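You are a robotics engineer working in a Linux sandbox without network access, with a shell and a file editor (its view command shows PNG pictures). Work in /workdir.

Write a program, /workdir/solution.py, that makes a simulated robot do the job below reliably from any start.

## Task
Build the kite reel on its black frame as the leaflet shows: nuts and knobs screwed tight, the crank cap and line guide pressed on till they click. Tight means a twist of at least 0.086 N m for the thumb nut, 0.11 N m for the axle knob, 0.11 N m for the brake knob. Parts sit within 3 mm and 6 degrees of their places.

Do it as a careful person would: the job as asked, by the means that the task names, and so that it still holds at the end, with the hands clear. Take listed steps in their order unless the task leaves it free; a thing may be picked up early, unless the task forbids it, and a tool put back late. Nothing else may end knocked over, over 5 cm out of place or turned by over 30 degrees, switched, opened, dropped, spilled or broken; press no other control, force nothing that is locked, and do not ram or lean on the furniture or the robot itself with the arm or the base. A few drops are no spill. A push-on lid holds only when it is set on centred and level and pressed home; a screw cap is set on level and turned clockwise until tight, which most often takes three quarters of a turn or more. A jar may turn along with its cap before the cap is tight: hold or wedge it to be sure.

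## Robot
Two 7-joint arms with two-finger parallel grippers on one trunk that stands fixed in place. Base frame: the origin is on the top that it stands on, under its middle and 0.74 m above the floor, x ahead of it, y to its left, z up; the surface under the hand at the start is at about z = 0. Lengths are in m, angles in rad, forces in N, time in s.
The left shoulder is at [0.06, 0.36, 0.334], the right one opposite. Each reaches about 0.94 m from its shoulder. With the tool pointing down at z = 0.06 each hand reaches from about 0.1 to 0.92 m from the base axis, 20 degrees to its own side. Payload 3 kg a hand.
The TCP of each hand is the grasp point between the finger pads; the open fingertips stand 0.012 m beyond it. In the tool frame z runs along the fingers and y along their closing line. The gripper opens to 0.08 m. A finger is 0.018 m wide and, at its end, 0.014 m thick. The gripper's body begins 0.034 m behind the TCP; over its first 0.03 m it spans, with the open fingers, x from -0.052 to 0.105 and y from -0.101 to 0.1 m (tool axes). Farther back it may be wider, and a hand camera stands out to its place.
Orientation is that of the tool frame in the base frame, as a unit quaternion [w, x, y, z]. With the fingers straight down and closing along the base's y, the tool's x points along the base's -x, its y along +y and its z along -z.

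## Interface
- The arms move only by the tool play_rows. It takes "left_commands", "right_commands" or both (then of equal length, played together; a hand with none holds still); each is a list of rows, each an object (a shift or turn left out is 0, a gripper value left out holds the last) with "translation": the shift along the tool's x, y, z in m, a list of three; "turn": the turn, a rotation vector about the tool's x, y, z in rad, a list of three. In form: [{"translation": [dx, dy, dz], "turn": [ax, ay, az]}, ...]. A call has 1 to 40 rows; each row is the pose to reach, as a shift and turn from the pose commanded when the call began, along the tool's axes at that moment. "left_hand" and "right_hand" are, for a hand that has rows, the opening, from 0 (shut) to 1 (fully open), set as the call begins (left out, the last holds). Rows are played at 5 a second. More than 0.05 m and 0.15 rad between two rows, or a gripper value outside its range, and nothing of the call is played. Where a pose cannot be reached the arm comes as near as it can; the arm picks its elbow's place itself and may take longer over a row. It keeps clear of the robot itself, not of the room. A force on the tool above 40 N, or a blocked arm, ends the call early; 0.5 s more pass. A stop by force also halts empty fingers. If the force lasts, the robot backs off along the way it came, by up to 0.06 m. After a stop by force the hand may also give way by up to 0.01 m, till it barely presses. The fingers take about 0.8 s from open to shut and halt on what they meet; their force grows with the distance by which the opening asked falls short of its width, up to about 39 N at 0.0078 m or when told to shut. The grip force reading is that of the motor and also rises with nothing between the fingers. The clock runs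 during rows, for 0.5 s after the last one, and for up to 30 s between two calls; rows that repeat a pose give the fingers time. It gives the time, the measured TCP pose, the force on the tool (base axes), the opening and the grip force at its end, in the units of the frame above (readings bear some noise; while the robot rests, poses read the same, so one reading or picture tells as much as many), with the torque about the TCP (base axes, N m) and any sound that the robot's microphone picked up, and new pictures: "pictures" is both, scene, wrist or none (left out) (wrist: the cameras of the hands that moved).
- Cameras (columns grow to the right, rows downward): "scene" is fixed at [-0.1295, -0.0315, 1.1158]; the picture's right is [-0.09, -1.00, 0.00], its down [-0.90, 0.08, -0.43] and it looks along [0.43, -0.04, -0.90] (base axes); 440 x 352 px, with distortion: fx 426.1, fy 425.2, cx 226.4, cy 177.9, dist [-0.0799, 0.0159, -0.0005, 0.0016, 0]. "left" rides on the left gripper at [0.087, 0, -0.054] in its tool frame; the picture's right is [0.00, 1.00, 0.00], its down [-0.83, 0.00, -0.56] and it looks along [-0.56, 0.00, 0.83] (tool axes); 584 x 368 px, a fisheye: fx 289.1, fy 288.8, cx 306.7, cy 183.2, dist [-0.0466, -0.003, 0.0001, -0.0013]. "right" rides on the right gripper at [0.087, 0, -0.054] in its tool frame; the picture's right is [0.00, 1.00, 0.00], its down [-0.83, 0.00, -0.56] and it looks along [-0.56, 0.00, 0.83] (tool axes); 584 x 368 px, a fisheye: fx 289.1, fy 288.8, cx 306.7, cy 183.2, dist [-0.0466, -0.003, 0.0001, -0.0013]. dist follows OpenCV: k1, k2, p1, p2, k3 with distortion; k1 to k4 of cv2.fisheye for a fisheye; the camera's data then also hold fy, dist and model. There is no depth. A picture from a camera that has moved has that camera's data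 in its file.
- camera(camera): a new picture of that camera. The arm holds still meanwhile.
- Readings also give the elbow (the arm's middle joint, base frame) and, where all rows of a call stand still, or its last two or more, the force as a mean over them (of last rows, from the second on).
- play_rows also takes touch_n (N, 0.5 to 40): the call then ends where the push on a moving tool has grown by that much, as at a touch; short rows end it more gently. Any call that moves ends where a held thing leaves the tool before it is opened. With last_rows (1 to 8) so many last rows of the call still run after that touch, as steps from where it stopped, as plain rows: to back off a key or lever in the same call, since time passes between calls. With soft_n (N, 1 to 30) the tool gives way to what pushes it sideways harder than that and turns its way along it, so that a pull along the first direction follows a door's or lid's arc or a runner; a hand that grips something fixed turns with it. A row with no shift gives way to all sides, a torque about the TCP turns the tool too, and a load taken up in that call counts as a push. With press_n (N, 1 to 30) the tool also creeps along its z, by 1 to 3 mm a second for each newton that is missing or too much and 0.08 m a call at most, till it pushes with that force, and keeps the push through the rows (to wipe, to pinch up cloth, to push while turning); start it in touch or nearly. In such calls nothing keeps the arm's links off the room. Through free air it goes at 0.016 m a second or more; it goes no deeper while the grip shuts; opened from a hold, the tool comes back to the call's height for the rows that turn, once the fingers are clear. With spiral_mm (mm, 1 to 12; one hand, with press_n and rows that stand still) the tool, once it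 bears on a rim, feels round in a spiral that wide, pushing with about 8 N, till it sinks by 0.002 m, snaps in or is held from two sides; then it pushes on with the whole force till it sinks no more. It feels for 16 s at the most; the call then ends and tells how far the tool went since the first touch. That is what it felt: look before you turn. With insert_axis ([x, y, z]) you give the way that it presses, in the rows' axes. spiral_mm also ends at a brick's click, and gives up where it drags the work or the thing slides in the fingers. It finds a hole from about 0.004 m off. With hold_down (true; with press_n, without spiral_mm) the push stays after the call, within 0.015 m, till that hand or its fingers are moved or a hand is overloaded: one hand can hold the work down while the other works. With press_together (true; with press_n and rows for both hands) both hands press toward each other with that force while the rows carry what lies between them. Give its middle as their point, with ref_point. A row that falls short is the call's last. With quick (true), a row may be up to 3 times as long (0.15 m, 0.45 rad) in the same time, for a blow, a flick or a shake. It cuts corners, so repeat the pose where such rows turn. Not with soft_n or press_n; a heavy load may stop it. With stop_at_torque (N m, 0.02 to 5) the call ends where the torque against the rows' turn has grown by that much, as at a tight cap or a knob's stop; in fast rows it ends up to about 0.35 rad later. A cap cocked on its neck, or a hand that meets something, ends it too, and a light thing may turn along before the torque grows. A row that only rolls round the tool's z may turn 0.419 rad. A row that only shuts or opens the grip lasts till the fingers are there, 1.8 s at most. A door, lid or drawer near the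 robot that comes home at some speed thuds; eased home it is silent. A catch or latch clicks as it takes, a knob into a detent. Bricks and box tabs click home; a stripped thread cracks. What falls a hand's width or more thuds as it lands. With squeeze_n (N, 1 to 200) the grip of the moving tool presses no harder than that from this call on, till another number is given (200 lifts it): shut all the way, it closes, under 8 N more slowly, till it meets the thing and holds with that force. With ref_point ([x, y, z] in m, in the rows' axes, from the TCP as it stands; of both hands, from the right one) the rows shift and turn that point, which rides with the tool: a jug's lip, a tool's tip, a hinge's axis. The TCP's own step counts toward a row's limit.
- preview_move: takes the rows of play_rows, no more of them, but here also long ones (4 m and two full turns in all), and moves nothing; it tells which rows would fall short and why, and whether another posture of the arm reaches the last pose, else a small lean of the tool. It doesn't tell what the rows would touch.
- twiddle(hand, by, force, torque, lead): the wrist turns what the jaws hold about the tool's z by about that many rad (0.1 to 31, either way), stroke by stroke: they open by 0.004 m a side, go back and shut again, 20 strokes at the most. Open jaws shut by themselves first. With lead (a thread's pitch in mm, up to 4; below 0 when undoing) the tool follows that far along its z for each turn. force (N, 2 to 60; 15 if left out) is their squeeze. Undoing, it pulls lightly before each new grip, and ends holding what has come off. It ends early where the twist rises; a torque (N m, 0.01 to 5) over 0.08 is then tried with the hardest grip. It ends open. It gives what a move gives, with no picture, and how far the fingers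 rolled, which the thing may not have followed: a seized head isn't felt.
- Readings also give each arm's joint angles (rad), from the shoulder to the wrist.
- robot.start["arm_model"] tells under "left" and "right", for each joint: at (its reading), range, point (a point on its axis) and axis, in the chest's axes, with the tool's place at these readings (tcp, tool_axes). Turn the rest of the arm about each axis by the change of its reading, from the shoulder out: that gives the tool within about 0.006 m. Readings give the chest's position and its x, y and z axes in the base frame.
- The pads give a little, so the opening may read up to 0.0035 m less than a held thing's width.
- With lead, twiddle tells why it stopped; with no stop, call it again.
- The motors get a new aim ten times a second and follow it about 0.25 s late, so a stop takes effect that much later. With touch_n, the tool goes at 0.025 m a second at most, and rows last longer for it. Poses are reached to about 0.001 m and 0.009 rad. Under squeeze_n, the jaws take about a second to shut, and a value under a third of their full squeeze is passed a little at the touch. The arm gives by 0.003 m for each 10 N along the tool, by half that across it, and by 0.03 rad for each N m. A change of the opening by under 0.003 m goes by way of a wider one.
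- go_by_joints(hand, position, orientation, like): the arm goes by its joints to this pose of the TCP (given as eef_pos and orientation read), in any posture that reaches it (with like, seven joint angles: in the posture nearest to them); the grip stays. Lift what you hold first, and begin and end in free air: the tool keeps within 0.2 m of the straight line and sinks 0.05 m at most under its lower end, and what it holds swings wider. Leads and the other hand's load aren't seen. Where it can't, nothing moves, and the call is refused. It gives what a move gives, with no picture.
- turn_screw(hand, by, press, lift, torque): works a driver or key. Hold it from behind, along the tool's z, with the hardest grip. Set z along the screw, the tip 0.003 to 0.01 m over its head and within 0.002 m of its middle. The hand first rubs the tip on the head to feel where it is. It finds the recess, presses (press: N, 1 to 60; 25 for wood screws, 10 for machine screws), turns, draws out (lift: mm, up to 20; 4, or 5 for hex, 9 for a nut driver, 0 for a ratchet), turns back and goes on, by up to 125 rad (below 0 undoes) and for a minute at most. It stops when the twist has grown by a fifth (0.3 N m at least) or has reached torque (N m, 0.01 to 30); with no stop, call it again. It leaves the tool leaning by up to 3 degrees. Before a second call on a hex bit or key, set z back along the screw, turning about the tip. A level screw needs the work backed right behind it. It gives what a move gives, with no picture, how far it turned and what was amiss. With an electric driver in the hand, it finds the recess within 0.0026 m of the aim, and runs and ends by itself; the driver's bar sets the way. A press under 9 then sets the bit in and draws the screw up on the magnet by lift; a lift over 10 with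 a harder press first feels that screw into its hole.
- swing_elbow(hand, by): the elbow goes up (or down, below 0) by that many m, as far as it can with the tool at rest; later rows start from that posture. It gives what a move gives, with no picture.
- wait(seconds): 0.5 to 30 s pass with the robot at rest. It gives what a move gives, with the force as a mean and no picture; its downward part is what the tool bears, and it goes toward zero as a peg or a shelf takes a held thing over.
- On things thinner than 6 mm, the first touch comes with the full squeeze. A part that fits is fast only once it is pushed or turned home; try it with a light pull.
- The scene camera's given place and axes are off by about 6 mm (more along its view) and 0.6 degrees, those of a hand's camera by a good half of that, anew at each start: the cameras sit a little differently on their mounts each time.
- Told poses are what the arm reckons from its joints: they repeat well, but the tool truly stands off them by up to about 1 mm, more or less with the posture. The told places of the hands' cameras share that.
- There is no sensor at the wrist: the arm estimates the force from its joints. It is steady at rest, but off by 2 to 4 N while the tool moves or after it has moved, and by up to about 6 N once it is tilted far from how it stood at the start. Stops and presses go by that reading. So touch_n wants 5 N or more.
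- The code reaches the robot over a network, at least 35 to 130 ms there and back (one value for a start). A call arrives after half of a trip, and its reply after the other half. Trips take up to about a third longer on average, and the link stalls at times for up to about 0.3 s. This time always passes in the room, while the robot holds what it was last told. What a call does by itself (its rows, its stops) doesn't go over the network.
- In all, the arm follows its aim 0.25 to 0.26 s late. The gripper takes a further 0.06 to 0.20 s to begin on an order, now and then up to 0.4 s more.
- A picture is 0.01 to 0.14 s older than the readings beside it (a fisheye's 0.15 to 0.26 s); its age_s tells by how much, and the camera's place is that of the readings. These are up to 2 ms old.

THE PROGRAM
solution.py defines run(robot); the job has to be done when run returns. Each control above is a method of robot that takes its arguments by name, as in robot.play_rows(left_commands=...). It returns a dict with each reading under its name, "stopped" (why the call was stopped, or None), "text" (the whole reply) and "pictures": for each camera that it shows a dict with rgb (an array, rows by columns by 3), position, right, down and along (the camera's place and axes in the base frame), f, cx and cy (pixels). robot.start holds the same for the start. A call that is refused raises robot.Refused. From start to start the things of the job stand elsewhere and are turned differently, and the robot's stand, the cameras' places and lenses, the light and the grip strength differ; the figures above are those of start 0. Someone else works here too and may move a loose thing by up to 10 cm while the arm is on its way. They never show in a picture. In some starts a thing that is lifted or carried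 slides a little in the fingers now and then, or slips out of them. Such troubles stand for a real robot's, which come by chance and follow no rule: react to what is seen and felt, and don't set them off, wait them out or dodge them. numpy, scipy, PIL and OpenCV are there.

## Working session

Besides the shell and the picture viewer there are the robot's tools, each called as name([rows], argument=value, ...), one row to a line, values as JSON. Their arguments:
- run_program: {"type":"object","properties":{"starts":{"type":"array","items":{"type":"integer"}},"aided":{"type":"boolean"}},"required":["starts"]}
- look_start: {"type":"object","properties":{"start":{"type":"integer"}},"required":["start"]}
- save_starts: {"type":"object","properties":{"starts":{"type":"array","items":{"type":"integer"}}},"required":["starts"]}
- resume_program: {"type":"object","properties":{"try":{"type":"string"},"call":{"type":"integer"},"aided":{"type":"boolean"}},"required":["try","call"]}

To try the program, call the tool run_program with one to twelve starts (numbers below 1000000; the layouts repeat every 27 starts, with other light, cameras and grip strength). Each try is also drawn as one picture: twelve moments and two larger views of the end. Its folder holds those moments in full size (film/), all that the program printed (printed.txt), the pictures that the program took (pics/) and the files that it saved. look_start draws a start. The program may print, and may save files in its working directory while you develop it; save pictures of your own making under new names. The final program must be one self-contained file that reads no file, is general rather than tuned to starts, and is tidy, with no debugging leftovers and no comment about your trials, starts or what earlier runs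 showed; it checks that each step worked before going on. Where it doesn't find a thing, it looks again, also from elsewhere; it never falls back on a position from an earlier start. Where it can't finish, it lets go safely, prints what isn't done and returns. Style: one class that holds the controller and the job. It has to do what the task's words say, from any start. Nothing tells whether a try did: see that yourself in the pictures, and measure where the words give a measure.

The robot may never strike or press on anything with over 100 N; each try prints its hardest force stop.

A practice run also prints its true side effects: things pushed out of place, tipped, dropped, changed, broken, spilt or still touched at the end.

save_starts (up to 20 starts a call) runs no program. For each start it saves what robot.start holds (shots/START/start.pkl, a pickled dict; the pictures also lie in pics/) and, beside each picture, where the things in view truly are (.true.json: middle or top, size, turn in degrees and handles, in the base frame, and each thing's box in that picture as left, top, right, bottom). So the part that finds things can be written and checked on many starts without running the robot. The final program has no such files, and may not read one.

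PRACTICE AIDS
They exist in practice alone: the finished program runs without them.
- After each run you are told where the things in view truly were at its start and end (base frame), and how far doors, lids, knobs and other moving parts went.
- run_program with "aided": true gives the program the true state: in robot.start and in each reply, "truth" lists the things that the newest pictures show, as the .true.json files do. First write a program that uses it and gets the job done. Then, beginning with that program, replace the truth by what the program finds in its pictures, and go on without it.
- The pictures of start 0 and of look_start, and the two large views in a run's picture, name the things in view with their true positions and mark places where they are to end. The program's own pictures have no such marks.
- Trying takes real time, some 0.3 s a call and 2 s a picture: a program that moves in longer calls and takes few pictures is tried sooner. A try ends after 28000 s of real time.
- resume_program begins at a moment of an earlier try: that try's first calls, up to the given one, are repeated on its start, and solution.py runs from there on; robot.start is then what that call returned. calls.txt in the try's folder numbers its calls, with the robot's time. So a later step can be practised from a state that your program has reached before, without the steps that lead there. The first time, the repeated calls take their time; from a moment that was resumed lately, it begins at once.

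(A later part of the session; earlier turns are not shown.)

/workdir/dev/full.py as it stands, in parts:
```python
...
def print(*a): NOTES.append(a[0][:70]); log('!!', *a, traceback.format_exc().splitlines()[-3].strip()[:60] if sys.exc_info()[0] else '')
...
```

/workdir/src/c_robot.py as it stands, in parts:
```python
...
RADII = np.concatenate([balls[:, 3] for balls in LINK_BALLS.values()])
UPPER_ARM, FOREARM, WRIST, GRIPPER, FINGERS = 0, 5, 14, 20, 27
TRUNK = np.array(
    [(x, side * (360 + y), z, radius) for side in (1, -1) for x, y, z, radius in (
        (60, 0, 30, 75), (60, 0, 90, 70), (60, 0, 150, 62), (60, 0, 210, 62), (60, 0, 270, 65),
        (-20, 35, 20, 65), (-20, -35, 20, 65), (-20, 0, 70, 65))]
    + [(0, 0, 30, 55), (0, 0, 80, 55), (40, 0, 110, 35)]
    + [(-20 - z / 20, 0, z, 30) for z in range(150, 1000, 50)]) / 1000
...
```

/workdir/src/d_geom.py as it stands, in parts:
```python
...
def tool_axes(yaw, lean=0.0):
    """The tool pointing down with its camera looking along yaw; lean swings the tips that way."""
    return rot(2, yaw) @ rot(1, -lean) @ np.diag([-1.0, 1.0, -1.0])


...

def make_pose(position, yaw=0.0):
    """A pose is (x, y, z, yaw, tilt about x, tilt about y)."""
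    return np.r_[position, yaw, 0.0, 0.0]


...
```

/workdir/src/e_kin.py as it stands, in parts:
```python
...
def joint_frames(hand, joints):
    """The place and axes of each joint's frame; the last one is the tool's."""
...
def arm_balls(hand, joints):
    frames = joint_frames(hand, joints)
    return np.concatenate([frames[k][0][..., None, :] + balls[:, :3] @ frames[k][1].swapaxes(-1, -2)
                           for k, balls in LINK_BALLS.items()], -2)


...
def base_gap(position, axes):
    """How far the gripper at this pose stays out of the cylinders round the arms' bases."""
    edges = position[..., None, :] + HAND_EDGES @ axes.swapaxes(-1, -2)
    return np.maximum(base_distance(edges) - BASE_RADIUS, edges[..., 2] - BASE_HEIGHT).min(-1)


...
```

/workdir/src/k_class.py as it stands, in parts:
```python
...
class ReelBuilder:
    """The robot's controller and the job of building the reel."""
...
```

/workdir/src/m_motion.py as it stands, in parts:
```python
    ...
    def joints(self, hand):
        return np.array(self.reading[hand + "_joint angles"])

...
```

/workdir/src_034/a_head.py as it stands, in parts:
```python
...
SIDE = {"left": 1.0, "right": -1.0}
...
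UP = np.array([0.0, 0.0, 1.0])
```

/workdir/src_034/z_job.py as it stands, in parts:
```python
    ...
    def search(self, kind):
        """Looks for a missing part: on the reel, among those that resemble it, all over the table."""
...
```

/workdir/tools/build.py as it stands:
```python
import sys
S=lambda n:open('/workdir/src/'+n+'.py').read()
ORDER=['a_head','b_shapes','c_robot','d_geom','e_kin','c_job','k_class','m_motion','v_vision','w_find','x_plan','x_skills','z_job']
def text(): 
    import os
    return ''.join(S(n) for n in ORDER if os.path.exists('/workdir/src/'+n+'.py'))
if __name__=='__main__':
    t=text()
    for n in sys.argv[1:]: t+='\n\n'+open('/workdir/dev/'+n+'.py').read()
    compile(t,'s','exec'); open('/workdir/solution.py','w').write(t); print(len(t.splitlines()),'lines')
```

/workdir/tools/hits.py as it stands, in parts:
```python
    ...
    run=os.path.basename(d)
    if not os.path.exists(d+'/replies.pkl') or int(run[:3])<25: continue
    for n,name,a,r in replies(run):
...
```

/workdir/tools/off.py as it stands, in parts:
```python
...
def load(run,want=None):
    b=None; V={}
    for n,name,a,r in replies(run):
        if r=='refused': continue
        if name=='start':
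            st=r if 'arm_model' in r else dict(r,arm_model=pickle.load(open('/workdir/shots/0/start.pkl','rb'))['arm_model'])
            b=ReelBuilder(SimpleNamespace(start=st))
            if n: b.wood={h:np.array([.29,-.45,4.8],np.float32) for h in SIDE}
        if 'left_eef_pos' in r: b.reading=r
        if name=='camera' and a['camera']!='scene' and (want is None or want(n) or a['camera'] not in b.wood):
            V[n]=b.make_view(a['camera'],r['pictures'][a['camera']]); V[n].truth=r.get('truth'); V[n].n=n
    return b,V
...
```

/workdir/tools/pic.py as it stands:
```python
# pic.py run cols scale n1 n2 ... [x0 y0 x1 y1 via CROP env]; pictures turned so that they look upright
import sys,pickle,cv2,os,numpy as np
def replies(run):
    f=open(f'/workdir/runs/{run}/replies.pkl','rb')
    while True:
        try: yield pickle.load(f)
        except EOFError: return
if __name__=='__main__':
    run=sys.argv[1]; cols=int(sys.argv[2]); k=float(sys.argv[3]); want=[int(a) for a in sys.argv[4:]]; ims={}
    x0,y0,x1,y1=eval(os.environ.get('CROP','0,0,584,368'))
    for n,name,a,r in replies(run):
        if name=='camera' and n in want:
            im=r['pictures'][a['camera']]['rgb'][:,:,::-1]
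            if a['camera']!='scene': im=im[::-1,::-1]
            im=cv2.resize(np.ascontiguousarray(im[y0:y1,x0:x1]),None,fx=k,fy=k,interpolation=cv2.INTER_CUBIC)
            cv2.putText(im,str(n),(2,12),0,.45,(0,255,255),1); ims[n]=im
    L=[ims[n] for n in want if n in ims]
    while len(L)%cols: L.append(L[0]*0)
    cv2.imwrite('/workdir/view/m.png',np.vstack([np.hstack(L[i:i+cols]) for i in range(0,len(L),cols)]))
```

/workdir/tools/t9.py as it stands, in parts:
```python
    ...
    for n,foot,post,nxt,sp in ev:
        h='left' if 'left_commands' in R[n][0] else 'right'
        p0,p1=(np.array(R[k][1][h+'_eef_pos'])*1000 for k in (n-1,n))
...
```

```bash
cd /workdir; for s in 87 141 153 146; do echo "--- $s"; sed -n '/== near/,$p' runs/038_start$s/log.txt | grep -v "fit \|saved" | cut -c1-290; done
```

```text
--- 87
== near bearing
 pick bearing [130.82 242.11   0.     0.  ] right yaw 91 lean 0.42 open 0.036 #112 t167 r193
   #131 play_rows {'touch_n': 10} [133.2 241.1  15.6] F [-0.3, -0.4, 0.1] T [0.13, 0.01, 0.07] w 0.036 
  held [133.08 242.34   0.     0.  ] ([0.132, 0.242, 0.004], 100.0) offset [ 5.32 -0.   15.36] seen 0.0 w 0.0203 #134 t220 r217
 put aside #134 t220 r217
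   #139 play_rows {} [179.9 138.5  86.4] F [-1.6, 1.2, -1.7] T [-0.03, -0.2, 0.06] w 0.0 stopped in row 1 (right hand): the held thing left the tool; the commanded pose is now the measured one
!! Trying again: the bearing slipped out of the fingers. File "solution.py", line 500, in after_move
  RESTS [155, 167] bearing [  30.31 -247.61   -0.  ] [0. 0. 0.] 0.74 ([0.03, -0.247, 0.004], -147.0, 0) #167 t282 r259
   REFUSED go_by_joints it found no way there; nothing moved
  RESTS [178, 184, 190] bearing [181.22 138.92   0.  ] [0. 0. 0.] 0.78 ([0.181, 0.139, 0.004], 107.0, 0) #190 t319 r284
   REFUSED go_by_joints it found no way there; nothing moved
  RESTS [197, 209, 216] spacer [137.78  68.51   0.  ] [0. 0. 0.] 0.86 ([0.138, 0.069, 0.005], 111.0, 0) #216 t361 r307
 pick bearing [  30.31 -247.61   -0.      0.01] left yaw -75 lean 0.6 open 0.036 #216 t361 r307
   #223 play_rows {} [  28.5 -240.7  101.5] F [0.7, 0.6, -1.3] T [-0.38, 0.01, -0.15] w 0.0355 left hand out of reach, approached as far as the arm can: row 1 (row 1: the arm would meet the robot's body; short by 0.02 m and 0.0 rad)
!! Trying again: the left hand was stopped on its way. File "solution.py", line 1271, in reach
 pick bearing [  30.31 -247.61   -0.      0.01] left yaw -75 lean 0.6 open 0.036 #224 t378 r315
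   #228 play_rows {} [  28.8 -240.8  101.5] F [-0.3, 0.1, 0.2] T [-0.28, -0.02, -0.1] w 0.0355 left hand out of reach, approached as far as the arm can: row 1 (row 1: the arm would meet the robot's body; short by 0.02 m and 0.0 rad)
!! Trying again: the left hand was stopped on its way. File "solution.py", line 1271, in reach
 pick bearing [  30.31 -247.61   -0.      0.01] left yaw -90 lean 0.6 open 0.08 #229 t386 r320
!! Trying again: the left arm finds no way to its goal. File "solution.py", line 1276, in approach
 pick bearing [  30.31 -247.61   -0.      0.01] left yaw -60 lean 0.6 open 0.08 #230 t389 r325
!! Trying again: the left arm finds no way to its goal. File "solution.py", line 1276, in approach
--- 141
== near bearing
 pick bearing [131.02 242.89   0.     0.  ] right yaw 91 lean 0.42 open 0.036 #112 t163 r192
   #138 play_rows {'touch_n': 10} [132.  240.4  15. ] F [0.5, 0.1, 2.0] T [0.0, 0.06, 0.0] w 0.0359 
  held [131.56 241.78   0.     0.  ] ([0.132, 0.242, 0.004], 100.0) offset [ 5.08 -0.   14.77] seen 0.0 w 0.0206 #141 t222 r219
 put aside #141 t222 r219
   #147 play_rows {'touch_n': 6} [180.  138.8  15. ] F [-0.2, -0.2, 1.3] T [0.05, 0.15, -0.21] w 0.0206 stopped in row 8 (right hand): TOUCH
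== near bearing
 pick bearing [  26.95 -246.77   -0.      0.  ] left yaw -74 lean 0.6 open 0.036 #151 t235 r234
   #162 play_rows {} [  25.2 -242.2  122.6] F [-0.1, 0.5, 0.7] T [0.02, -0.04, 0.17] w 0.0361 left hand out of reach, approached as far as the arm can: row 2 (row 2: the arm would meet the robot's body; short by 0.021 m and 0.0 rad)
!! Trying again: the left arm finds no way to its goal. File "solution.py", line 1276, in approach
 pick bearing [  26.95 -246.77   -0.      0.  ] right yaw 121 lean -0.96 open 0.036 #163 t259 r245
!! Trying again: the right arm finds no way to its goal. File "solution.py", line 1276, in approach
 pick bearing [  26.95 -246.77   -0.      0.  ] left yaw 121 lean -0.96 open 0.036 #168 t271 r255
   #174 play_rows {} [  22.9 -240.2  127.8] F [0.7, -0.1, 3.2] T [0.26, 0.25, 0.23] w 0.0361 left hand out of reach, approached as far as the arm can: row 2 (row 2: the arm would meet the robot's body; short by 0.025 m and 0.0 rad)
!! Trying again: the left arm finds no way to its goal. File "solution.py", line 1276, in approach
 pick bearing [  26.95 -246.77   -0.      0.  ] left yaw -89 lean 0.6 open 0.036 #175 t290 r265
   #197 play_rows {'touch_n': 10} [  29.3 -240.    15.7] F [-0.8, 1.9, 2.2] T [-0.09, -0.1, 0.2] w 0.0361 
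  held [  30.05 -248.54    0.      0.  ] ([0.03, -0.247, 0.004], -147.0) offset [ 2.16 -0.   18.28] seen 0.0 w 0.0204 #200 t321 r280
 put aside #200 t321 r280
   #209 play_rows {'touch_n': 6} [484.7 227.3  15.4] F [-0.6, 1.0, 0.7] T [-0.19, -0.17, 0.1] w 0.0204 stopped in row 8 (left hand): TOUCH
--- 153
== near spacer
 pick spacer [ 62.52 242.04   0.     0.  ] right yaw 91 lean 0.6 open 0.036 #113 t178 r195
   #133 play_rows {'touch_n': 10} [ 63.7 234.   16.3] F [-0.6, -0.5, 0.4] T [-0.15, 0.02, -0.01] w 0.0357 
  held [ 64.06 239.25   0.     0.  ] ([0.065, 0.241, 0.005], -22.0) offset [ 4.68  0.   16.29] seen 0.0 w 0.0194 #136 t239 r228
 put aside #136 t239 r228
   #144 play_rows {'touch_n': 6} [455.  283.9  16.3] F [0.9, 1.7, -0.1] T [-0.3, -0.2, -0.29] w 0.0194 stopped in row 8 (right hand): TOUCH
== near thumb nut
 pick thumb nut [  51.31 -244.29    0.      0.  ] left yaw -86 lean 0.6 open 0.033 #148 t258 r245
!! Trying again: the left arm finds no way to its goal. File "solution.py", line 1276, in approach
 pick thumb nut [  51.31 -244.29    0.      0.  ] right yaw 79 lean -1.0 open 0.08 #155 t274 r258
   #178 play_rows {'touch_n': 10} [  78.6 -241.3   20.7] F [3.0, 1.6, 0.5] T [0.34, -0.05, -0.33] w 0.0802 
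  held [  51.06 -244.45    0.      0.  ] ([0.052, -0.244, 0.009], -18.0) offset [-12.61   0.    17.69] seen 0.0 w 0.0171 #181 t315 r277
 put aside #181 t315 r277
   #188 play_rows {'touch_n': 6} [ 433.  -383.8   20.5] F [0.3, -2.2, 1.5] T [-0.32, -0.06, -0.04] w 0.0171 stopped in row 8 (right hand): TOUCH
== near axle knob
 pick axle knob [ 123.01 -478.62   -0.      0.  ] right yaw -62 lean -0.96 open 0.044 #192 t330 r291
   #208 play_rows {'touch_n': 10} [ 128.  -484.3   20.2] F [1.3, 0.7, -1.1] T [0.09, 0.07, 0.34] w 0.0441 
  held [ 125.29 -480.04    0.      0.  ] ([0.126, -0.479, 0.01], -90.0) offset [-14.52   0.    16.32] seen 0.0 w 0.0289 #211 t357 r305
 put aside #211 t357 r305
   #217 play_rows {'touch_n': 6} [ 422.7 -484.6   20. ] F [0.4, -0.8, 1.2] T [0.05, -0.05, 0.1] w 0.0289 stopped in row 8 (right hand): TOUCH
--- 146
== near thumb nut
 pick thumb nut [  62.67 -238.02    0.      0.  ] left yaw -91 lean 0.5 open 0.033 #112 t163 r173
   REFUSED go_by_joints it found no way there; nothing moved
   #121 play_rows {} [  63.1 -231.3  158.2] F [0.7, -0.4, 1.4] T [0.14, 0.26, -0.12] w 0.0332 stopped in row 2 (left hand): the arm was blocked (arm near the robot's body); the commanded pose is now the measured one
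!! Trying again: the left arm finds no way to its goal. File "solution.py", line 1276, in approach
 pick thumb nut [  62.67 -238.02    0.      0.  ] right yaw 74 lean -1.0 open 0.033 #122 t196 r192
   #147 play_rows {'touch_n': 10} [  62.5 -233.2   19.7] F [1.2, 0.6, 0.5] T [-0.01, 0.01, -0.07] w 0.0329 
  held [  60.72 -238.51    0.      0.  ] ([0.062, -0.238, 0.009], 51.0) offset [-13.71   0.    15.56] seen 0.0 w 0.0177 #150 t237 r217
 put aside #150 t237 r217
   #159 play_rows {'touch_n': 6} [183.5 145.   19.8] F [-0.5, 1.9, 0.4] T [-0.01, -0.01, -0.01] w 0.0177 stopped in row 8 (right hand): TOUCH
```

```bash
cd /workdir/tools; export OMP_NUM_THREADS=1; cat > t13.py <<'EOF'
from off import *
for run,h,ns in (('038_start87','left',range(217,229)),('038_start141','left',list(range(158,163))+list(range(178,198))),('038_start146','left',range(116,122)),('038_start153','left',range(149,156))):
    print(run)
    for n,name,a,r in replies(run):
        if n in ns and name not in('camera','wait'):
            if r=='refused': print(n,name,'refused',np.array(a.get('position'))*1000,np.array(a.get('like'))); continue
            q=np.array(r[h+'_joint angles']); B=arm_balls(h,q)
            d=np.linalg.norm(B[:,None]-TRUNK[None,:,:3],axis=-1)-RADII[:,None]-TRUNK[None,:,3]; d[:FOREARM]=1; d[FINGERS:]=1
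            c=d[:,16:]; i,j=np.unravel_index(c.argmin(),c.shape); e=d[:,:16]; k,l=np.unravel_index(e.argmin(),e.shape)
            print(n,name[:6],np.array(r[h+'_eef_pos'])*1000,q,f'post {c.min()*1000:.0f} ball {i} {(TRUNK[16+j]*1000).astype(int)} base {e.min()*1000:.0f} ball {k} t{l}',str(r['stopped'])[:20],'short'*('out of reach' in r['text']))
EOF
python3 t13.py | cut -c1-220
```

```text
038_start87
217 play_r [138.3  68.7  70.2] [-0.18 -0.37  1.81  2.9   1.19  0.39 -1.61] post 35 ball 22 [ 40   0 110  35] base 75 ball 12 t4 None 
218 play_r [137.8  69.3 170.5] [ 0.43 -0.79  1.1   2.95  0.96  0.89 -1.44] post 84 ball 14 [-37   0 350  30] base 99 ball 13 t4 None 
219 go_by_ [380.5 199.9 199.8] [ 0.43 -0.35  0.04  2.83  0.02  0.67  0.08] post 238 ball 6 [-52   0 650  30] base 187 ball 25 t4 None 
220 go_by_ [324.8 -41.6 168.2] [ 0.59  0.06  0.44  2.52 -0.81  0.53  0.84] post 176 ball 25 [ 40   0 110  35] base 232 ball 19 t12 None 
221 go_by_ [  28.3 -241.   170.2] [ 0.74  0.46  0.84  2.2  -1.63  0.4   1.61] post 33 ball 15 [-37   0 350  30] base 49 ball 22 t11 None 
222 play_r [  28.4 -240.5  101.9] [ 0.5   0.93  1.12  2.18 -2.    0.76  1.65] post 29 ball 15 [-35   0 300  30] base 48 ball 22 t10 None 
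223 play_r [  28.5 -240.7  101.5] [ 0.51  0.93  1.11  2.18 -2.    0.76  1.65] post 30 ball 15 [-35   0 300  30] base 48 ball 22 t10 None short
224 play_r [  28.6 -240.2  169.9] [ 0.41  0.8   1.25  2.22 -1.81  0.74  1.54] post 33 ball 15 [-37   0 350  30] base 49 ball 22 t11 None 
225 play_r [  28.5 -240.4  169.6] [ 0.41  0.8   1.25  2.22 -1.81  0.74  1.54] post 32 ball 15 [-37   0 350  30] base 50 ball 22 t11 None 
226 go_by_ [  28.5 -241.   170.3] [ 0.74  0.46  0.84  2.2  -1.62  0.4   1.59] post 34 ball 15 [-40   0 400  30] base 49 ball 22 t12 None 
227 play_r [  28.1 -240.9  101.4] [ 0.5   0.93  1.12  2.18 -2.    0.76  1.64] post 30 ball 15 [-35   0 300  30] base 48 ball 22 t10 None 
228 play_r [  28.8 -240.8  101.5] [ 0.5   0.93  1.12  2.17 -1.99  0.76  1.64] post 31 ball 15 [-35   0 300  30] base 47 ball 22 t10 None short
038_start141
158 go_by_ [488.4 431.7 241. ] [-0.37 -0.19  0.22  2.52  0.01  0.85  0.33] post 243 ball 6 [-52   0 650  30] base 267 ball 9 t4 None 
159 go_by_ [380.1 200.  200.4] [ 0.44 -0.35  0.03  2.83  0.01  0.66  0.65] post 239 ball 6 [-52   0 650  30] base 187 ball 14 t4 None 
160 go_by_ [308.5 -22.9 134.3] [ 0.48  0.13  0.57  2.52 -0.85  0.62  1.13] post 137 ball 25 [ 40   0 110  35] base 231 ball 19 t12 None 
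161 go_by_ [  24.8 -241.9  169.6] [ 0.56  0.6   1.07  2.2  -1.7   0.57  1.61] post 34 ball 15 [-40   0 400  30] base 48 ball 22 t11 None 
162 play_r [  25.2 -242.2  122.6] [ 0.64  0.7   0.98  2.17 -1.85  0.6   1.71] post 33 ball 15 [-37   0 350  30] base 49 ball 22 t11 None short
178 go_by_ [279.8  50.1 200.1] [ 0.91 -0.28  0.05  2.77  0.03  0.65  0.26] post 179 ball 20 [ 40   0 110  35] base 207 ball 13 t4 None 
179 go_by_ [216.8 -96.5 136.5] [ 0.74  0.17  0.52  2.48 -0.85  0.53  0.81] post 88 ball 25 [ 40   0 110  35] base 154 ball 20 t10 None 
180 go_by_ [  27.3 -239.8  169.7] [ 0.54  0.61  1.01  2.2  -1.71  0.37  1.36] post 41 ball 15 [-37   0 350  30] base 49 ball 22 t11 None 
181 play_r [  25.8 -239.8  101.1] [ 0.63  0.77  0.91  2.14 -1.98  0.42  1.53] post 36 ball 15 [-35   0 300  30] base 49 ball 22 t10 None 
182 play_r [  26.3 -239.2  120.9] [ 0.61  0.72  0.94  2.16 -1.91  0.4   1.49] post 40 ball 15 [-35   0 300  30] base 50 ball 22 t11 None 
183 play_r [  26.6 -239.6  121. ] [ 0.61  0.72  0.94  2.16 -1.91  0.4   1.49] post 40 ball 15 [-35   0 300  30] base 50 ball 22 t11 None 
186 play_r [  26.6 -239.6  121. ] [ 0.61  0.72  0.94  2.16 -1.91  0.4   1.49] post 40 ball 15 [-35   0 300  30] base 50 ball 22 t11 None 
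187 play_r [  26.4 -240.2   41.4] [ 0.68  0.93  0.85  2.07 -2.16  0.47  1.62] post 36 ball 15 [-32   0 250  30] base 40 ball 22 t9 None 
190 play_r [  28.9 -240.2   40.6] [ 0.67  0.93  0.85  2.07 -2.16  0.47  1.62] post 37 ball 15 [-32   0 250  30] base 40 ball 22 t9 None 
191 play_r [  30.2 -239.6   40.6] [ 0.67  0.93  0.85  2.07 -2.16  0.47  1.62] post 38 ball 15 [-32   0 250  30] base 40 ball 22 t9 None 
192 play_r [  30.2 -239.6   40.6] [ 0.67  0.93  0.85  2.07 -2.16  0.47  1.62] post 38 ball 15 [-32   0 250  30] base 40 ball 22 t9 None 
193 play_r [  28.9 -240.3   41.4] [ 0.68  0.93  0.85  2.07 -2.17  0.48  1.63] post 36 ball 15 [-32   0 250  30] base 40 ball 22 t9 None 
194 play_r [  29.6 -239.6   41.1] [ 0.67  0.93  0.85  2.07 -2.16  0.47  1.62] post 37 ball 15 [-32   0 250  30] base 40 ball 22 t9 None 
195 play_r [  29.6 -239.5   40.9] [ 0.67  0.93  0.85  2.07 -2.16  0.47  1.62] post 37 ball 15 [-32   0 250  30] base 40 ball 22 t9 None 
196 play_r [  29.5 -240.    40.9] [ 0.67  0.93  0.85  2.07 -2.17  0.47  1.62] post 36 ball 15 [-32   0 250  30] base 40 ball 22 t9 None 
197 play_r [  29.3 -240.    15.7] [ 0.69  0.99  0.83  2.04 -2.23  0.49  1.65] post 37 ball 15 [-30   0 200  30] base 29 ball 22 t14 None 
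038_start146
116 play_r [ 300.2 -105.3  166.3] [ 1.02  0.15  0.08  2.39 -0.09  0.5  -1.65] post 167 ball 6 [-52   0 650  30] base 223 ball 24 t12 None 
117 play_r [ 255.1 -147.7  165.2] [ 1.13  0.19  0.07  2.38 -0.14  0.38 -1.19] post 143 ball 20 [ 40   0 110  35] base 177 ball 22 t12 None 
118 play_r [ 199.6 -184.   164.9] [ 1.27  0.22  0.04  2.39 -0.17  0.23 -0.74] post 112 ball 8 [-47   0 550  30] base 121 ball 22 t12 None 
119 play_r [ 135.  -212.9  167. ] [ 1.46  0.25 -0.03  2.38 -0.07  0.11 -0.39] post 71 ball 8 [-47   0 550  30] base 72 ball 22 t12 None 
120 play_r [  63.5 -230.7  170.2] [ 1.35  0.29  0.15  2.38 -0.4  -0.02  0.29] post 60 ball 14 [-35   0 300  30] base 48 ball 22 t12 None 
121 play_r [  63.1 -231.3  158.2] [ 1.39  0.32  0.1   2.37 -0.42 -0.05  0.32] post 58 ball 8 [-45   0 500  30] base 47 ball 22 t11 stopped in row 2 (le 
038_start153
149 play_r [155.2 915.5 314.1] [-1.53  0.14  0.13  1.9   0.01  1.24 -0.31] post 413 ball 5 [-52   0 650  30] base 267 ball 5 t4 None 
150 play_r [155.2 915.4 314. ] [-1.53  0.14  0.13  1.9   0.01  1.24 -0.31] post 413 ball 5 [-52   0 650  30] base 267 ball 5 t4 None 
151 go_by_ [155.2 915.3 314. ] [-1.53  0.14  0.13  1.9   0.01  1.24 -0.31] post 413 ball 5 [-52   0 650  30] base 267 ball 5 t4 None 
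152 go_by_ [155.3 915.3 314. ] [-1.53  0.14  0.13  1.9   0.01  1.24 -0.31] post 413 ball 5 [-52   0 650  30] base 267 ball 5 t4 None 
153 go_by_ [155.1 915.5 314.1] [-1.53  0.15  0.13  1.9   0.01  1.24 -0.31] post 414 ball 5 [-52   0 650  30] base 267 ball 5 t4 None 
154 go_by_ [155.4 915.3 314.1] [-1.53  0.14  0.13  1.9   0.01  1.24 -0.31] post 413 ball 5 [-52   0 650  30] base 267 ball 5 t4 None 
155 go_by_ [155.5 915.3 314.2] [-1.53  0.14  0.13  1.9   0.01  1.24 -0.31] post 413 ball 5 [-52   0 650  30] base 267 ball 5 t4 None 
```

```bash
cd /workdir/tools; export OMP_NUM_THREADS=1; cat > t14.py <<'EOF'
from off import *
import glob,os
OK={h:[] for h in SIDE}; BAD=[]
for d in sorted(glob.glob('/workdir/runs/03[0-8]_*')):
    run=os.path.basename(d)
    if not os.path.exists(d+'/replies.pkl'): continue
    try:
      for n,name,a,r in replies(run):
        if r=='refused' or name not in('play_rows','go_by_joints'): continue
        h=a.get('hand') or ('left' if 'left_commands' in a else 'right')
        q=np.array(r[h+'_joint angles']); OK[h].append(q)
        if "robot's body" in r['text']: BAD.append((run,n,h,q,r['text'][r['text'].find("robot's body")-22:][:70]))
    except Exception as e: print(run,repr(e))
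pickle.dump((OK,BAD),open('okbad.pkl','wb'))
EOF
time python3 t14.py; cat > t15.py <<'EOF'
from off import *
OK,BAD=pickle.load(open('okbad.pkl','rb'))
def G(h,q):
    B=arm_balls(h,q); return np.linalg.norm(B[...,:,None,:]-TRUNK[:,:3],axis=-1)-RADII[:,None]-TRUNK[:,3]
g=np.concatenate([G(h,np.array(OK[h][k:k+2000]))[:,:,16:].astype(np.float32) for h in SIDE for k in range(0,len(OK[h]),2000)]); print(g.shape)
print('low ',(g[:,:,:3].min((0,2))*1000).astype(int)); print('post',(g[:,:,3:].min((0,2))*1000).astype(int))
for run,n,h,q,t in BAD:
    d=G(h,q); d[:FOREARM]=1; d[FINGERS:]=1; lo=d[:,16:19].min(1); po=d[:,19:].min(1)
    print(run,n,h[0],q,f'low {lo.min()*1000:.0f}@{lo.argmin()} post {po.min()*1000:.0f}@{po.argmin()} base {base_gap(*joint_frames(h,q)[6])*1000:.1f}',t[:12])
EOF
python3 t15.py | cut -c1-170
```

```text
(30491, 29, 20)
low  [278 278 264 227 199 121  91 148 151 122  78  30 -16 -32   4   2   9  15   7  17   6   7   0   2   3   1  21 -20 -16]
post [223 223 207 152  94  -3  -2 -33 -15 -11  -9   4   7   2  22   3  26  42  19  31  19  34  36  30   4   9  49  38  40]
030_start1 133 r [ 0.54  1.07  1.06  1.63 -1.04  1.1  -0.71] low 206@24 post 179@11 base -5.1 he arm would
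030_start1 137 r [ 0.55  1.05  1.04  1.63 -1.01  1.08 -0.72] low 206@24 post 178@11 base -4.9 he arm would
030_start1 141 r [ 0.53  1.07  1.06  1.63 -1.04  1.1  -0.71] low 205@24 post 179@11 base -4.9 he arm would
031_start118 1232 l [ 1.05  0.67  0.34  1.91  0.13  0.35 -0.92] low 185@14 post 107@6 base -5.9 he arm would
031_start118 1246 l [ 0.95  0.72  0.44  1.75 -0.15  0.68 -1.22] low 201@20 post 124@6 base -1.6 he arm would
031_start118 1260 l [ 0.96  0.69  0.41  1.91 -0.01  0.36 -0.83] low 187@14 post 123@6 base -6.5 he arm would
031_start118 1274 l [ 0.92  0.73  0.48  1.75 -0.19  0.68 -1.19] low 200@20 post 130@6 base -0.8 he arm would
031_start118 1288 l [ 0.87  0.8   0.56  1.64 -0.27  0.86 -1.67] low 220@20 post 141@6 base -1.3 he arm would
031_start118 1475 r [ 0.63  0.54  0.77  2.25 -0.67  0.61  1.39] low 71@25 post 57@13 base -6.3 he arm would
032_start67 305 l [ 1.31  0.58  0.04  1.86 -0.03  0.7   1.36] low 191@24 post 72@6 base -4.9 he arm would
032_start67 1587 r [ 0.58 -0.99 -1.54  3.03 -0.66  0.53 -1.21] low 420@24 post 436@13 base 83.4 he arm would
033_start101 613 l [ 1.27  0.7   0.02  1.66 -0.02  0.79  1.57] low 233@24 post 71@6 base -2.0 he arm would
033_start101 993 l [ 1.29  0.7   0.    1.66 -0.    0.78  1.56] low 233@24 post 68@6 base -1.1 he arm would
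033_start101 1014 l [ 1.29  0.68  0.    1.66  0.    0.79 -0.28] low 246@25 post 70@6 base -7.1 he arm would
033_start101 1036 l [ 1.29  0.7  -0.    1.66 -0.    0.78  1.55] low 233@24 post 67@6 base -1.3 he arm would
033_start101 1717 r [ 1.02  0.57  0.38  2.   -0.07  0.49 -0.96] low 151@24 post 94@10 base -2.9 he arm would
033_start101 1744 r [ 0.96  0.63  0.41  1.92  0.19  0.65 -1.72] low 157@24 post 122@5 base -0.3 he arm would
033_start101 2034 r [ 1.48  0.43  0.01  2.12 -0.01  0.6  -0.37] low 115@25 post 15@10 base -2.4 he arm would
033_start101 2044 r [ 1.48  0.43  0.01  2.12 -0.01  0.6  -0.38] low 115@25 post 15@10 base -3.0 he arm would
033_start126 265 r [ 1.09  0.51  0.4   2.23 -0.45  0.12  0.02] low 80@13 post 15@12 base 0.2 he arm would
033_start126 275 r [ 1.08  0.52  0.4   2.23 -0.46  0.12  0.03] low 79@13 post 16@12 base 0.2 he arm would
033_start126 285 r [ 1.07  0.52  0.41  2.23 -0.48  0.12  0.04] low 79@13 post 17@12 base -0.4 he arm would
033_start126 291 r [0.22 0.95 1.22 2.25 0.07 0.3  1.62] low 114@20 post 110@13 base -4.3 he arm would
033_start126 303 r [ 1.09  0.52  0.4   2.23 -0.46  0.12  0.02] low 79@13 post 16@12 base -0.3 he arm would
033_start126 309 r [0.22 0.95 1.22 2.25 0.07 0.3  1.62] low 114@20 post 110@13 base -3.9 he arm would
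033_start126 321 r [ 1.08  0.52  0.4   2.23 -0.45  0.11  0.01] low 79@13 post 15@12 base -0.1 he arm would
033_start126 327 r [0.22 0.95 1.22 2.25 0.08 0.31 1.61] low 114@20 post 110@13 base -3.9 he arm would
033_start91 1227 l [ 1.03  0.66  0.34  1.92  0.13  0.35 -0.93] low 183@14 post 109@6 base -2.6 he arm would
033_start91 1241 l [ 0.99  0.7   0.4   1.77 -0.09  0.66 -1.25] low 198@20 post 117@6 base -1.5 he arm would
033_start91 1255 l [ 1.01  0.67  0.37  1.92  0.1   0.34 -0.91] low 183@14 post 113@6 base -3.6 he arm would
033_start91 1269 l [ 0.92  0.77  0.49  1.66 -0.19  0.84 -1.71] low 215@20 post 130@6 base -3.8 he arm would
033_start91 1461 r [ 0.6   0.55  0.81  2.25 -0.72  0.62  1.42] low 70@25 post 58@13 base -6.6 he arm would
034_start87 290 r [ 1.32  0.49  0.12  2.24 -0.06  0.07 -0.1 ] low 88@13 post 27@10 base 0.1 he arm would
034_start87 365 l [ 0.29  1.07  1.16  2.14 -2.24  0.15 -2.12] low 110@24 post 64@18 base -4.1 he arm would
034_start87 369 l [ 0.29  1.07  1.16  2.14 -2.24  0.15 -2.12] low 109@24 post 64@18 base -4.8 he arm would
034_start87 373 l [ 0.29  1.07  1.16  2.14 -2.24  0.15 -2.12] low 109@24 post 64@18 base -4.6 he arm would
034_start87 377 l [ 0.29  1.07  1.16  2.14 -2.24  0.15 -2.12] low 110@24 post 64@18 base -4.1 he arm would
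034_start87 381 l [ 0.29  1.07  1.16  2.14 -2.24  0.15 -2.12] low 110@24 post 64@18 base -4.1 he arm would
034_start87 385 l [ 0.3   1.07  1.16  2.14 -2.25  0.15 -2.12] low 108@24 post 64@18 base -5.5 he arm would
034_start99 274 r [ 0.41  0.92  1.08  2.15 -1.71  0.69  1.33] low 74@25 post 73@13 base -1.7 he arm would
034_start99 286 l [-0.43  0.28  0.62  2.74 -0.34  1.5   0.39] low 260@20 post 308@20 base -0.4 he arm would
034_start99 301 r [ 1.34  0.58  0.16  2.1  -2.63  0.38 -0.43] low 35@16 post 14@15 base -1.5 he arm would
034_start99 315 r [ 0.42  0.92  1.08  2.15 -1.71  0.69  1.33] low 74@25 post 73@13 base -2.4 he arm would
034_start99 327 l [-0.43  0.28  0.62  2.74 -0.34  1.5   0.38] low 261@20 post 308@20 base -0.3 he arm would
034_start99 342 r [ 1.34  0.58  0.16  2.1  -2.63  0.38 -0.43] low 35@16 post 13@15 base -1.7 he arm would
034_start99 354 l [-0.44  0.29  0.63  2.74 -0.34  1.51  0.39] low 261@20 post 309@20 base 0.5 he arm would
034_start99 368 r [ 0.41  0.92  1.08  2.15 -1.71  0.68  1.33] low 74@25 post 74@13 base -2.3 he arm would
038_start141 162 l [ 0.64  0.7   0.98  2.17 -1.85  0.6   1.71] low 72@25 post 33@15 base 4.7 he arm would
038_start141 174 l [ 1.11  0.48  0.61  2.23 -2.09  0.81 -0.73] low 87@19 post 8@15 base 2.7 he arm would
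038_start146 121 l [ 1.39  0.32  0.1   2.37 -0.42 -0.05  0.32] low 86@25 post 58@8 base 10.9 blocked (arm
038_start87 223 l [ 0.51  0.93  1.11  2.18 -2.    0.76  1.65] low 66@25 post 30@15 base 4.8 he arm would
038_start87 228 l [ 0.5   0.93  1.12  2.17 -1.99  0.76  1.64] low 67@25 post 31@15 base 4.7 he arm would
real	0m5.821s
user	0m2.699s
sys	0m2.475s
```

```bash
cd /workdir; cat > dev/probe.py <<'EOF'
np.set_printoptions(precision=3, suppress=True, linewidth=170)
import time,re,pickle
def run(robot):
    robot.start['arm_model'] = pickle.load(open('/workdir/shots/0/start.pkl', 'rb'))['arm_model']
    b = ReelBuilder(robot); h='left'
    start, frame = b.aim[h]
    for lean in (.5,.6):
      for dy in (0,.01):
        for dx in (0,.005,.01,.02):
            out=[]
            for yaw in (-60,-67,-75,-82,-90,-97,-105):
                A=tool_axes(np.radians(yaw),lean)
                row=lambda p:{"translation": ((p-start)@frame).tolist(), "turn": Rotation.from_matrix(frame.T@A).as_rotvec().tolist()}
                P=np.array([.0285+dx,-.2405+dy+(.006 if lean==.5 else 0),0])
                t=robot.preview_move(left_commands=[row(P+z*UP) for z in (.18,.16,.14,.12,.1,.08,.06,.04,.02)])['text']
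                m=re.search(r'\(row (\d+): (.*?); short by ([\d.]+) m and ([\d.]+) rad',t)
                out.append(f'{yaw}:'+('ok' if not m else f'{int((.2-.02*int(m[1])+float(m[3]))*1000)}{m[2][-5:]}')+f'/{base_gap(P+.02*UP,A)*1000:.0f}')
            print(lean,dx,dy,*out)
EOF
python3 tools/build.py probe
```

```text
1989 lines
```

resume_program(try="038_start87", call=221)

```text
start 87: the program ran to its end; ended at 388 s after 112 calls; force stops 0; side effects: none; picture: runs/039_start87/film.png
truly, at the start (base frame, m): reel spacer middle [0.138, 0.069, 0.005], turned 111.0 degrees; studded flange middle [0.326, 0.168, 0.022], turned -90.0 degrees; line spool middle [0.401, 0.379, 0.013], turned -52.0 degrees; crank flange middle [0.356, -0.381, 0.023], turned -2.0 degrees; ball bearing middle [0.132, 0.242, 0.004], turned 100.0 degrees; ball bearing middle [0.03, -0.247, 0.004], turned -147.0 degrees; crank grip middle [0.281, 0.305, 0.017], turned 67.0 degrees; thumb nut middle [0.249, -0.086, 0.009], turned 38.0 degrees; thumb nut middle [0.217, -0.326, 0.009], turned 83.0 degrees; thumb nut middle [0.469, -0.43, 0.009], turned 48.0 degrees; axle knob middle [0.447, -0.525, 0.01], turned 43.0 degrees; brake knob middle [0.393, -0.085, 0.011], turned 71.0 degrees; crank cap middle [0.132, 0.2, 0.006], turned 106.0 degrees; line guide middle [0.183, -0.125, 0.02], turned 129.0 degrees; leaflet middle [0.612, -0.074, 0.133], turned -84.0 degrees; reel frame middle [0.335, -0.107, 0.048], turned -90.0 degrees
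truly, at the end (base frame, m): studded flange middle [0.326, 0.168, 0.022], turned -90.0 degrees; line spool middle [0.401, 0.379, 0.013], turned -52.0 degrees; crank flange middle [0.356, -0.381, 0.023], turned -2.0 degrees; thumb nut middle [0.249, -0.086, 0.009], turned 38.0 degrees; thumb nut middle [0.217, -0.326, 0.009], turned 83.0 degrees; thumb nut middle [0.469, -0.43, 0.009], turned 48.0 degrees; axle knob middle [0.447, -0.525, 0.01], turned 43.0 degrees; brake knob middle [0.393, -0.085, 0.011], turned 71.0 degrees; crank cap middle [0.132, 0.2, 0.006], turned 106.0 degrees; line guide middle [0.183, -0.125, 0.02], turned 129.0 degrees; reel frame middle [0.335, -0.107, 0.048], turned -90.0 degrees
0.5 0 0 -60:81 body/-0 -67:ok/1 -75:ok/2 -82:ok/1 -90:ok/-0 -97:ok/-1 -105:86 body/-4
0.5 0.005 0 -60:81 body/-2 -67:ok/-1 -75:ok/1 -82:ok/0 -90:ok/-1 -97:88 body/-2 -105:87 body/-3
0.5 0.01 0 -60:87 body/-3 -67:ok/-2 -75:ok/-1 -82:ok/-0 -90:86 body/-2 -97:87 body/-3 -105:89 body/-3
0.5 0.02 0 -60:89 body/-4 -67:89 body/-4 -75:88 body/-3 -82:ok/-2 -90:88 body/-2 -97:89 body/-3 -105:90 body/-4
0.5 0 0.01 -60:ok/9 -67:ok/10 -75:ok/12 -82:ok/11 -90:ok/10 -97:ok/9 -105:ok/6
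0.5 0.005 0.01 -60:ok/8 -67:ok/9 -75:ok/10 -82:ok/10 -90:ok/9 -97:ok/8 -105:ok/7
0.5 0.01 0.01 -60:ok/7 -67:ok/8 -75:ok/9 -82:ok/10 -90:ok/8 -97:ok/7 -105:ok/7
0.5 0.02 0.01 -60:79 body/6 -67:ok/6 -75:ok/7 -82:ok/8 -90:ok/8 -97:ok/7 -105:ok/6
0.6 0 0 -60:125 body/0 -67:124 body/2 -75:ok/3 -82:ok/2 -90:ok/0 -97:156 body/-3 -105:160 body/-11
0.6 0.005 0 -60:124 body/-1 -67:122 body/-0 -75:ok/1 -82:ok/1 -90:ok/-0 -97:158 body/-3 -105:160 body/-10
0.6 0.01 0 -60:124 body/-4 -67:121 body/-1 -75:ok/0 -82:ok/0 -90:ok/-1 -97:157 body/-2 -105:160 body/-8
0.6 0.02 0 -60:159 body/-9 -67:86 body/-4 -75:ok/-2 -82:ok/-1 -90:85 body/-1 -97:150 body/-3 -105:160 body/-6
0.6 0 0.01 -60:ok/10 -67:ok/11 -75:ok/12 -82:ok/12 -90:ok/10 -97:ok/7 -105:ok/-1
0.6 0.005 0.01 -60:ok/7 -67:ok/10 -75:ok/11 -82:ok/11 -90:ok/9 -97:ok/7 -105:ok/0
0.6 0.01 0.01 -60:79 body/5 -67:ok/8 -75:ok/10 -82:ok/10 -90:ok/9 -97:ok/8 -105:ok/1
0.6 0.02 0.01 -60:81 body/-0 -67:ok/6 -75:ok/8 -82:ok/9 -90:ok/9 -97:ok/7 -105:ok/4
```

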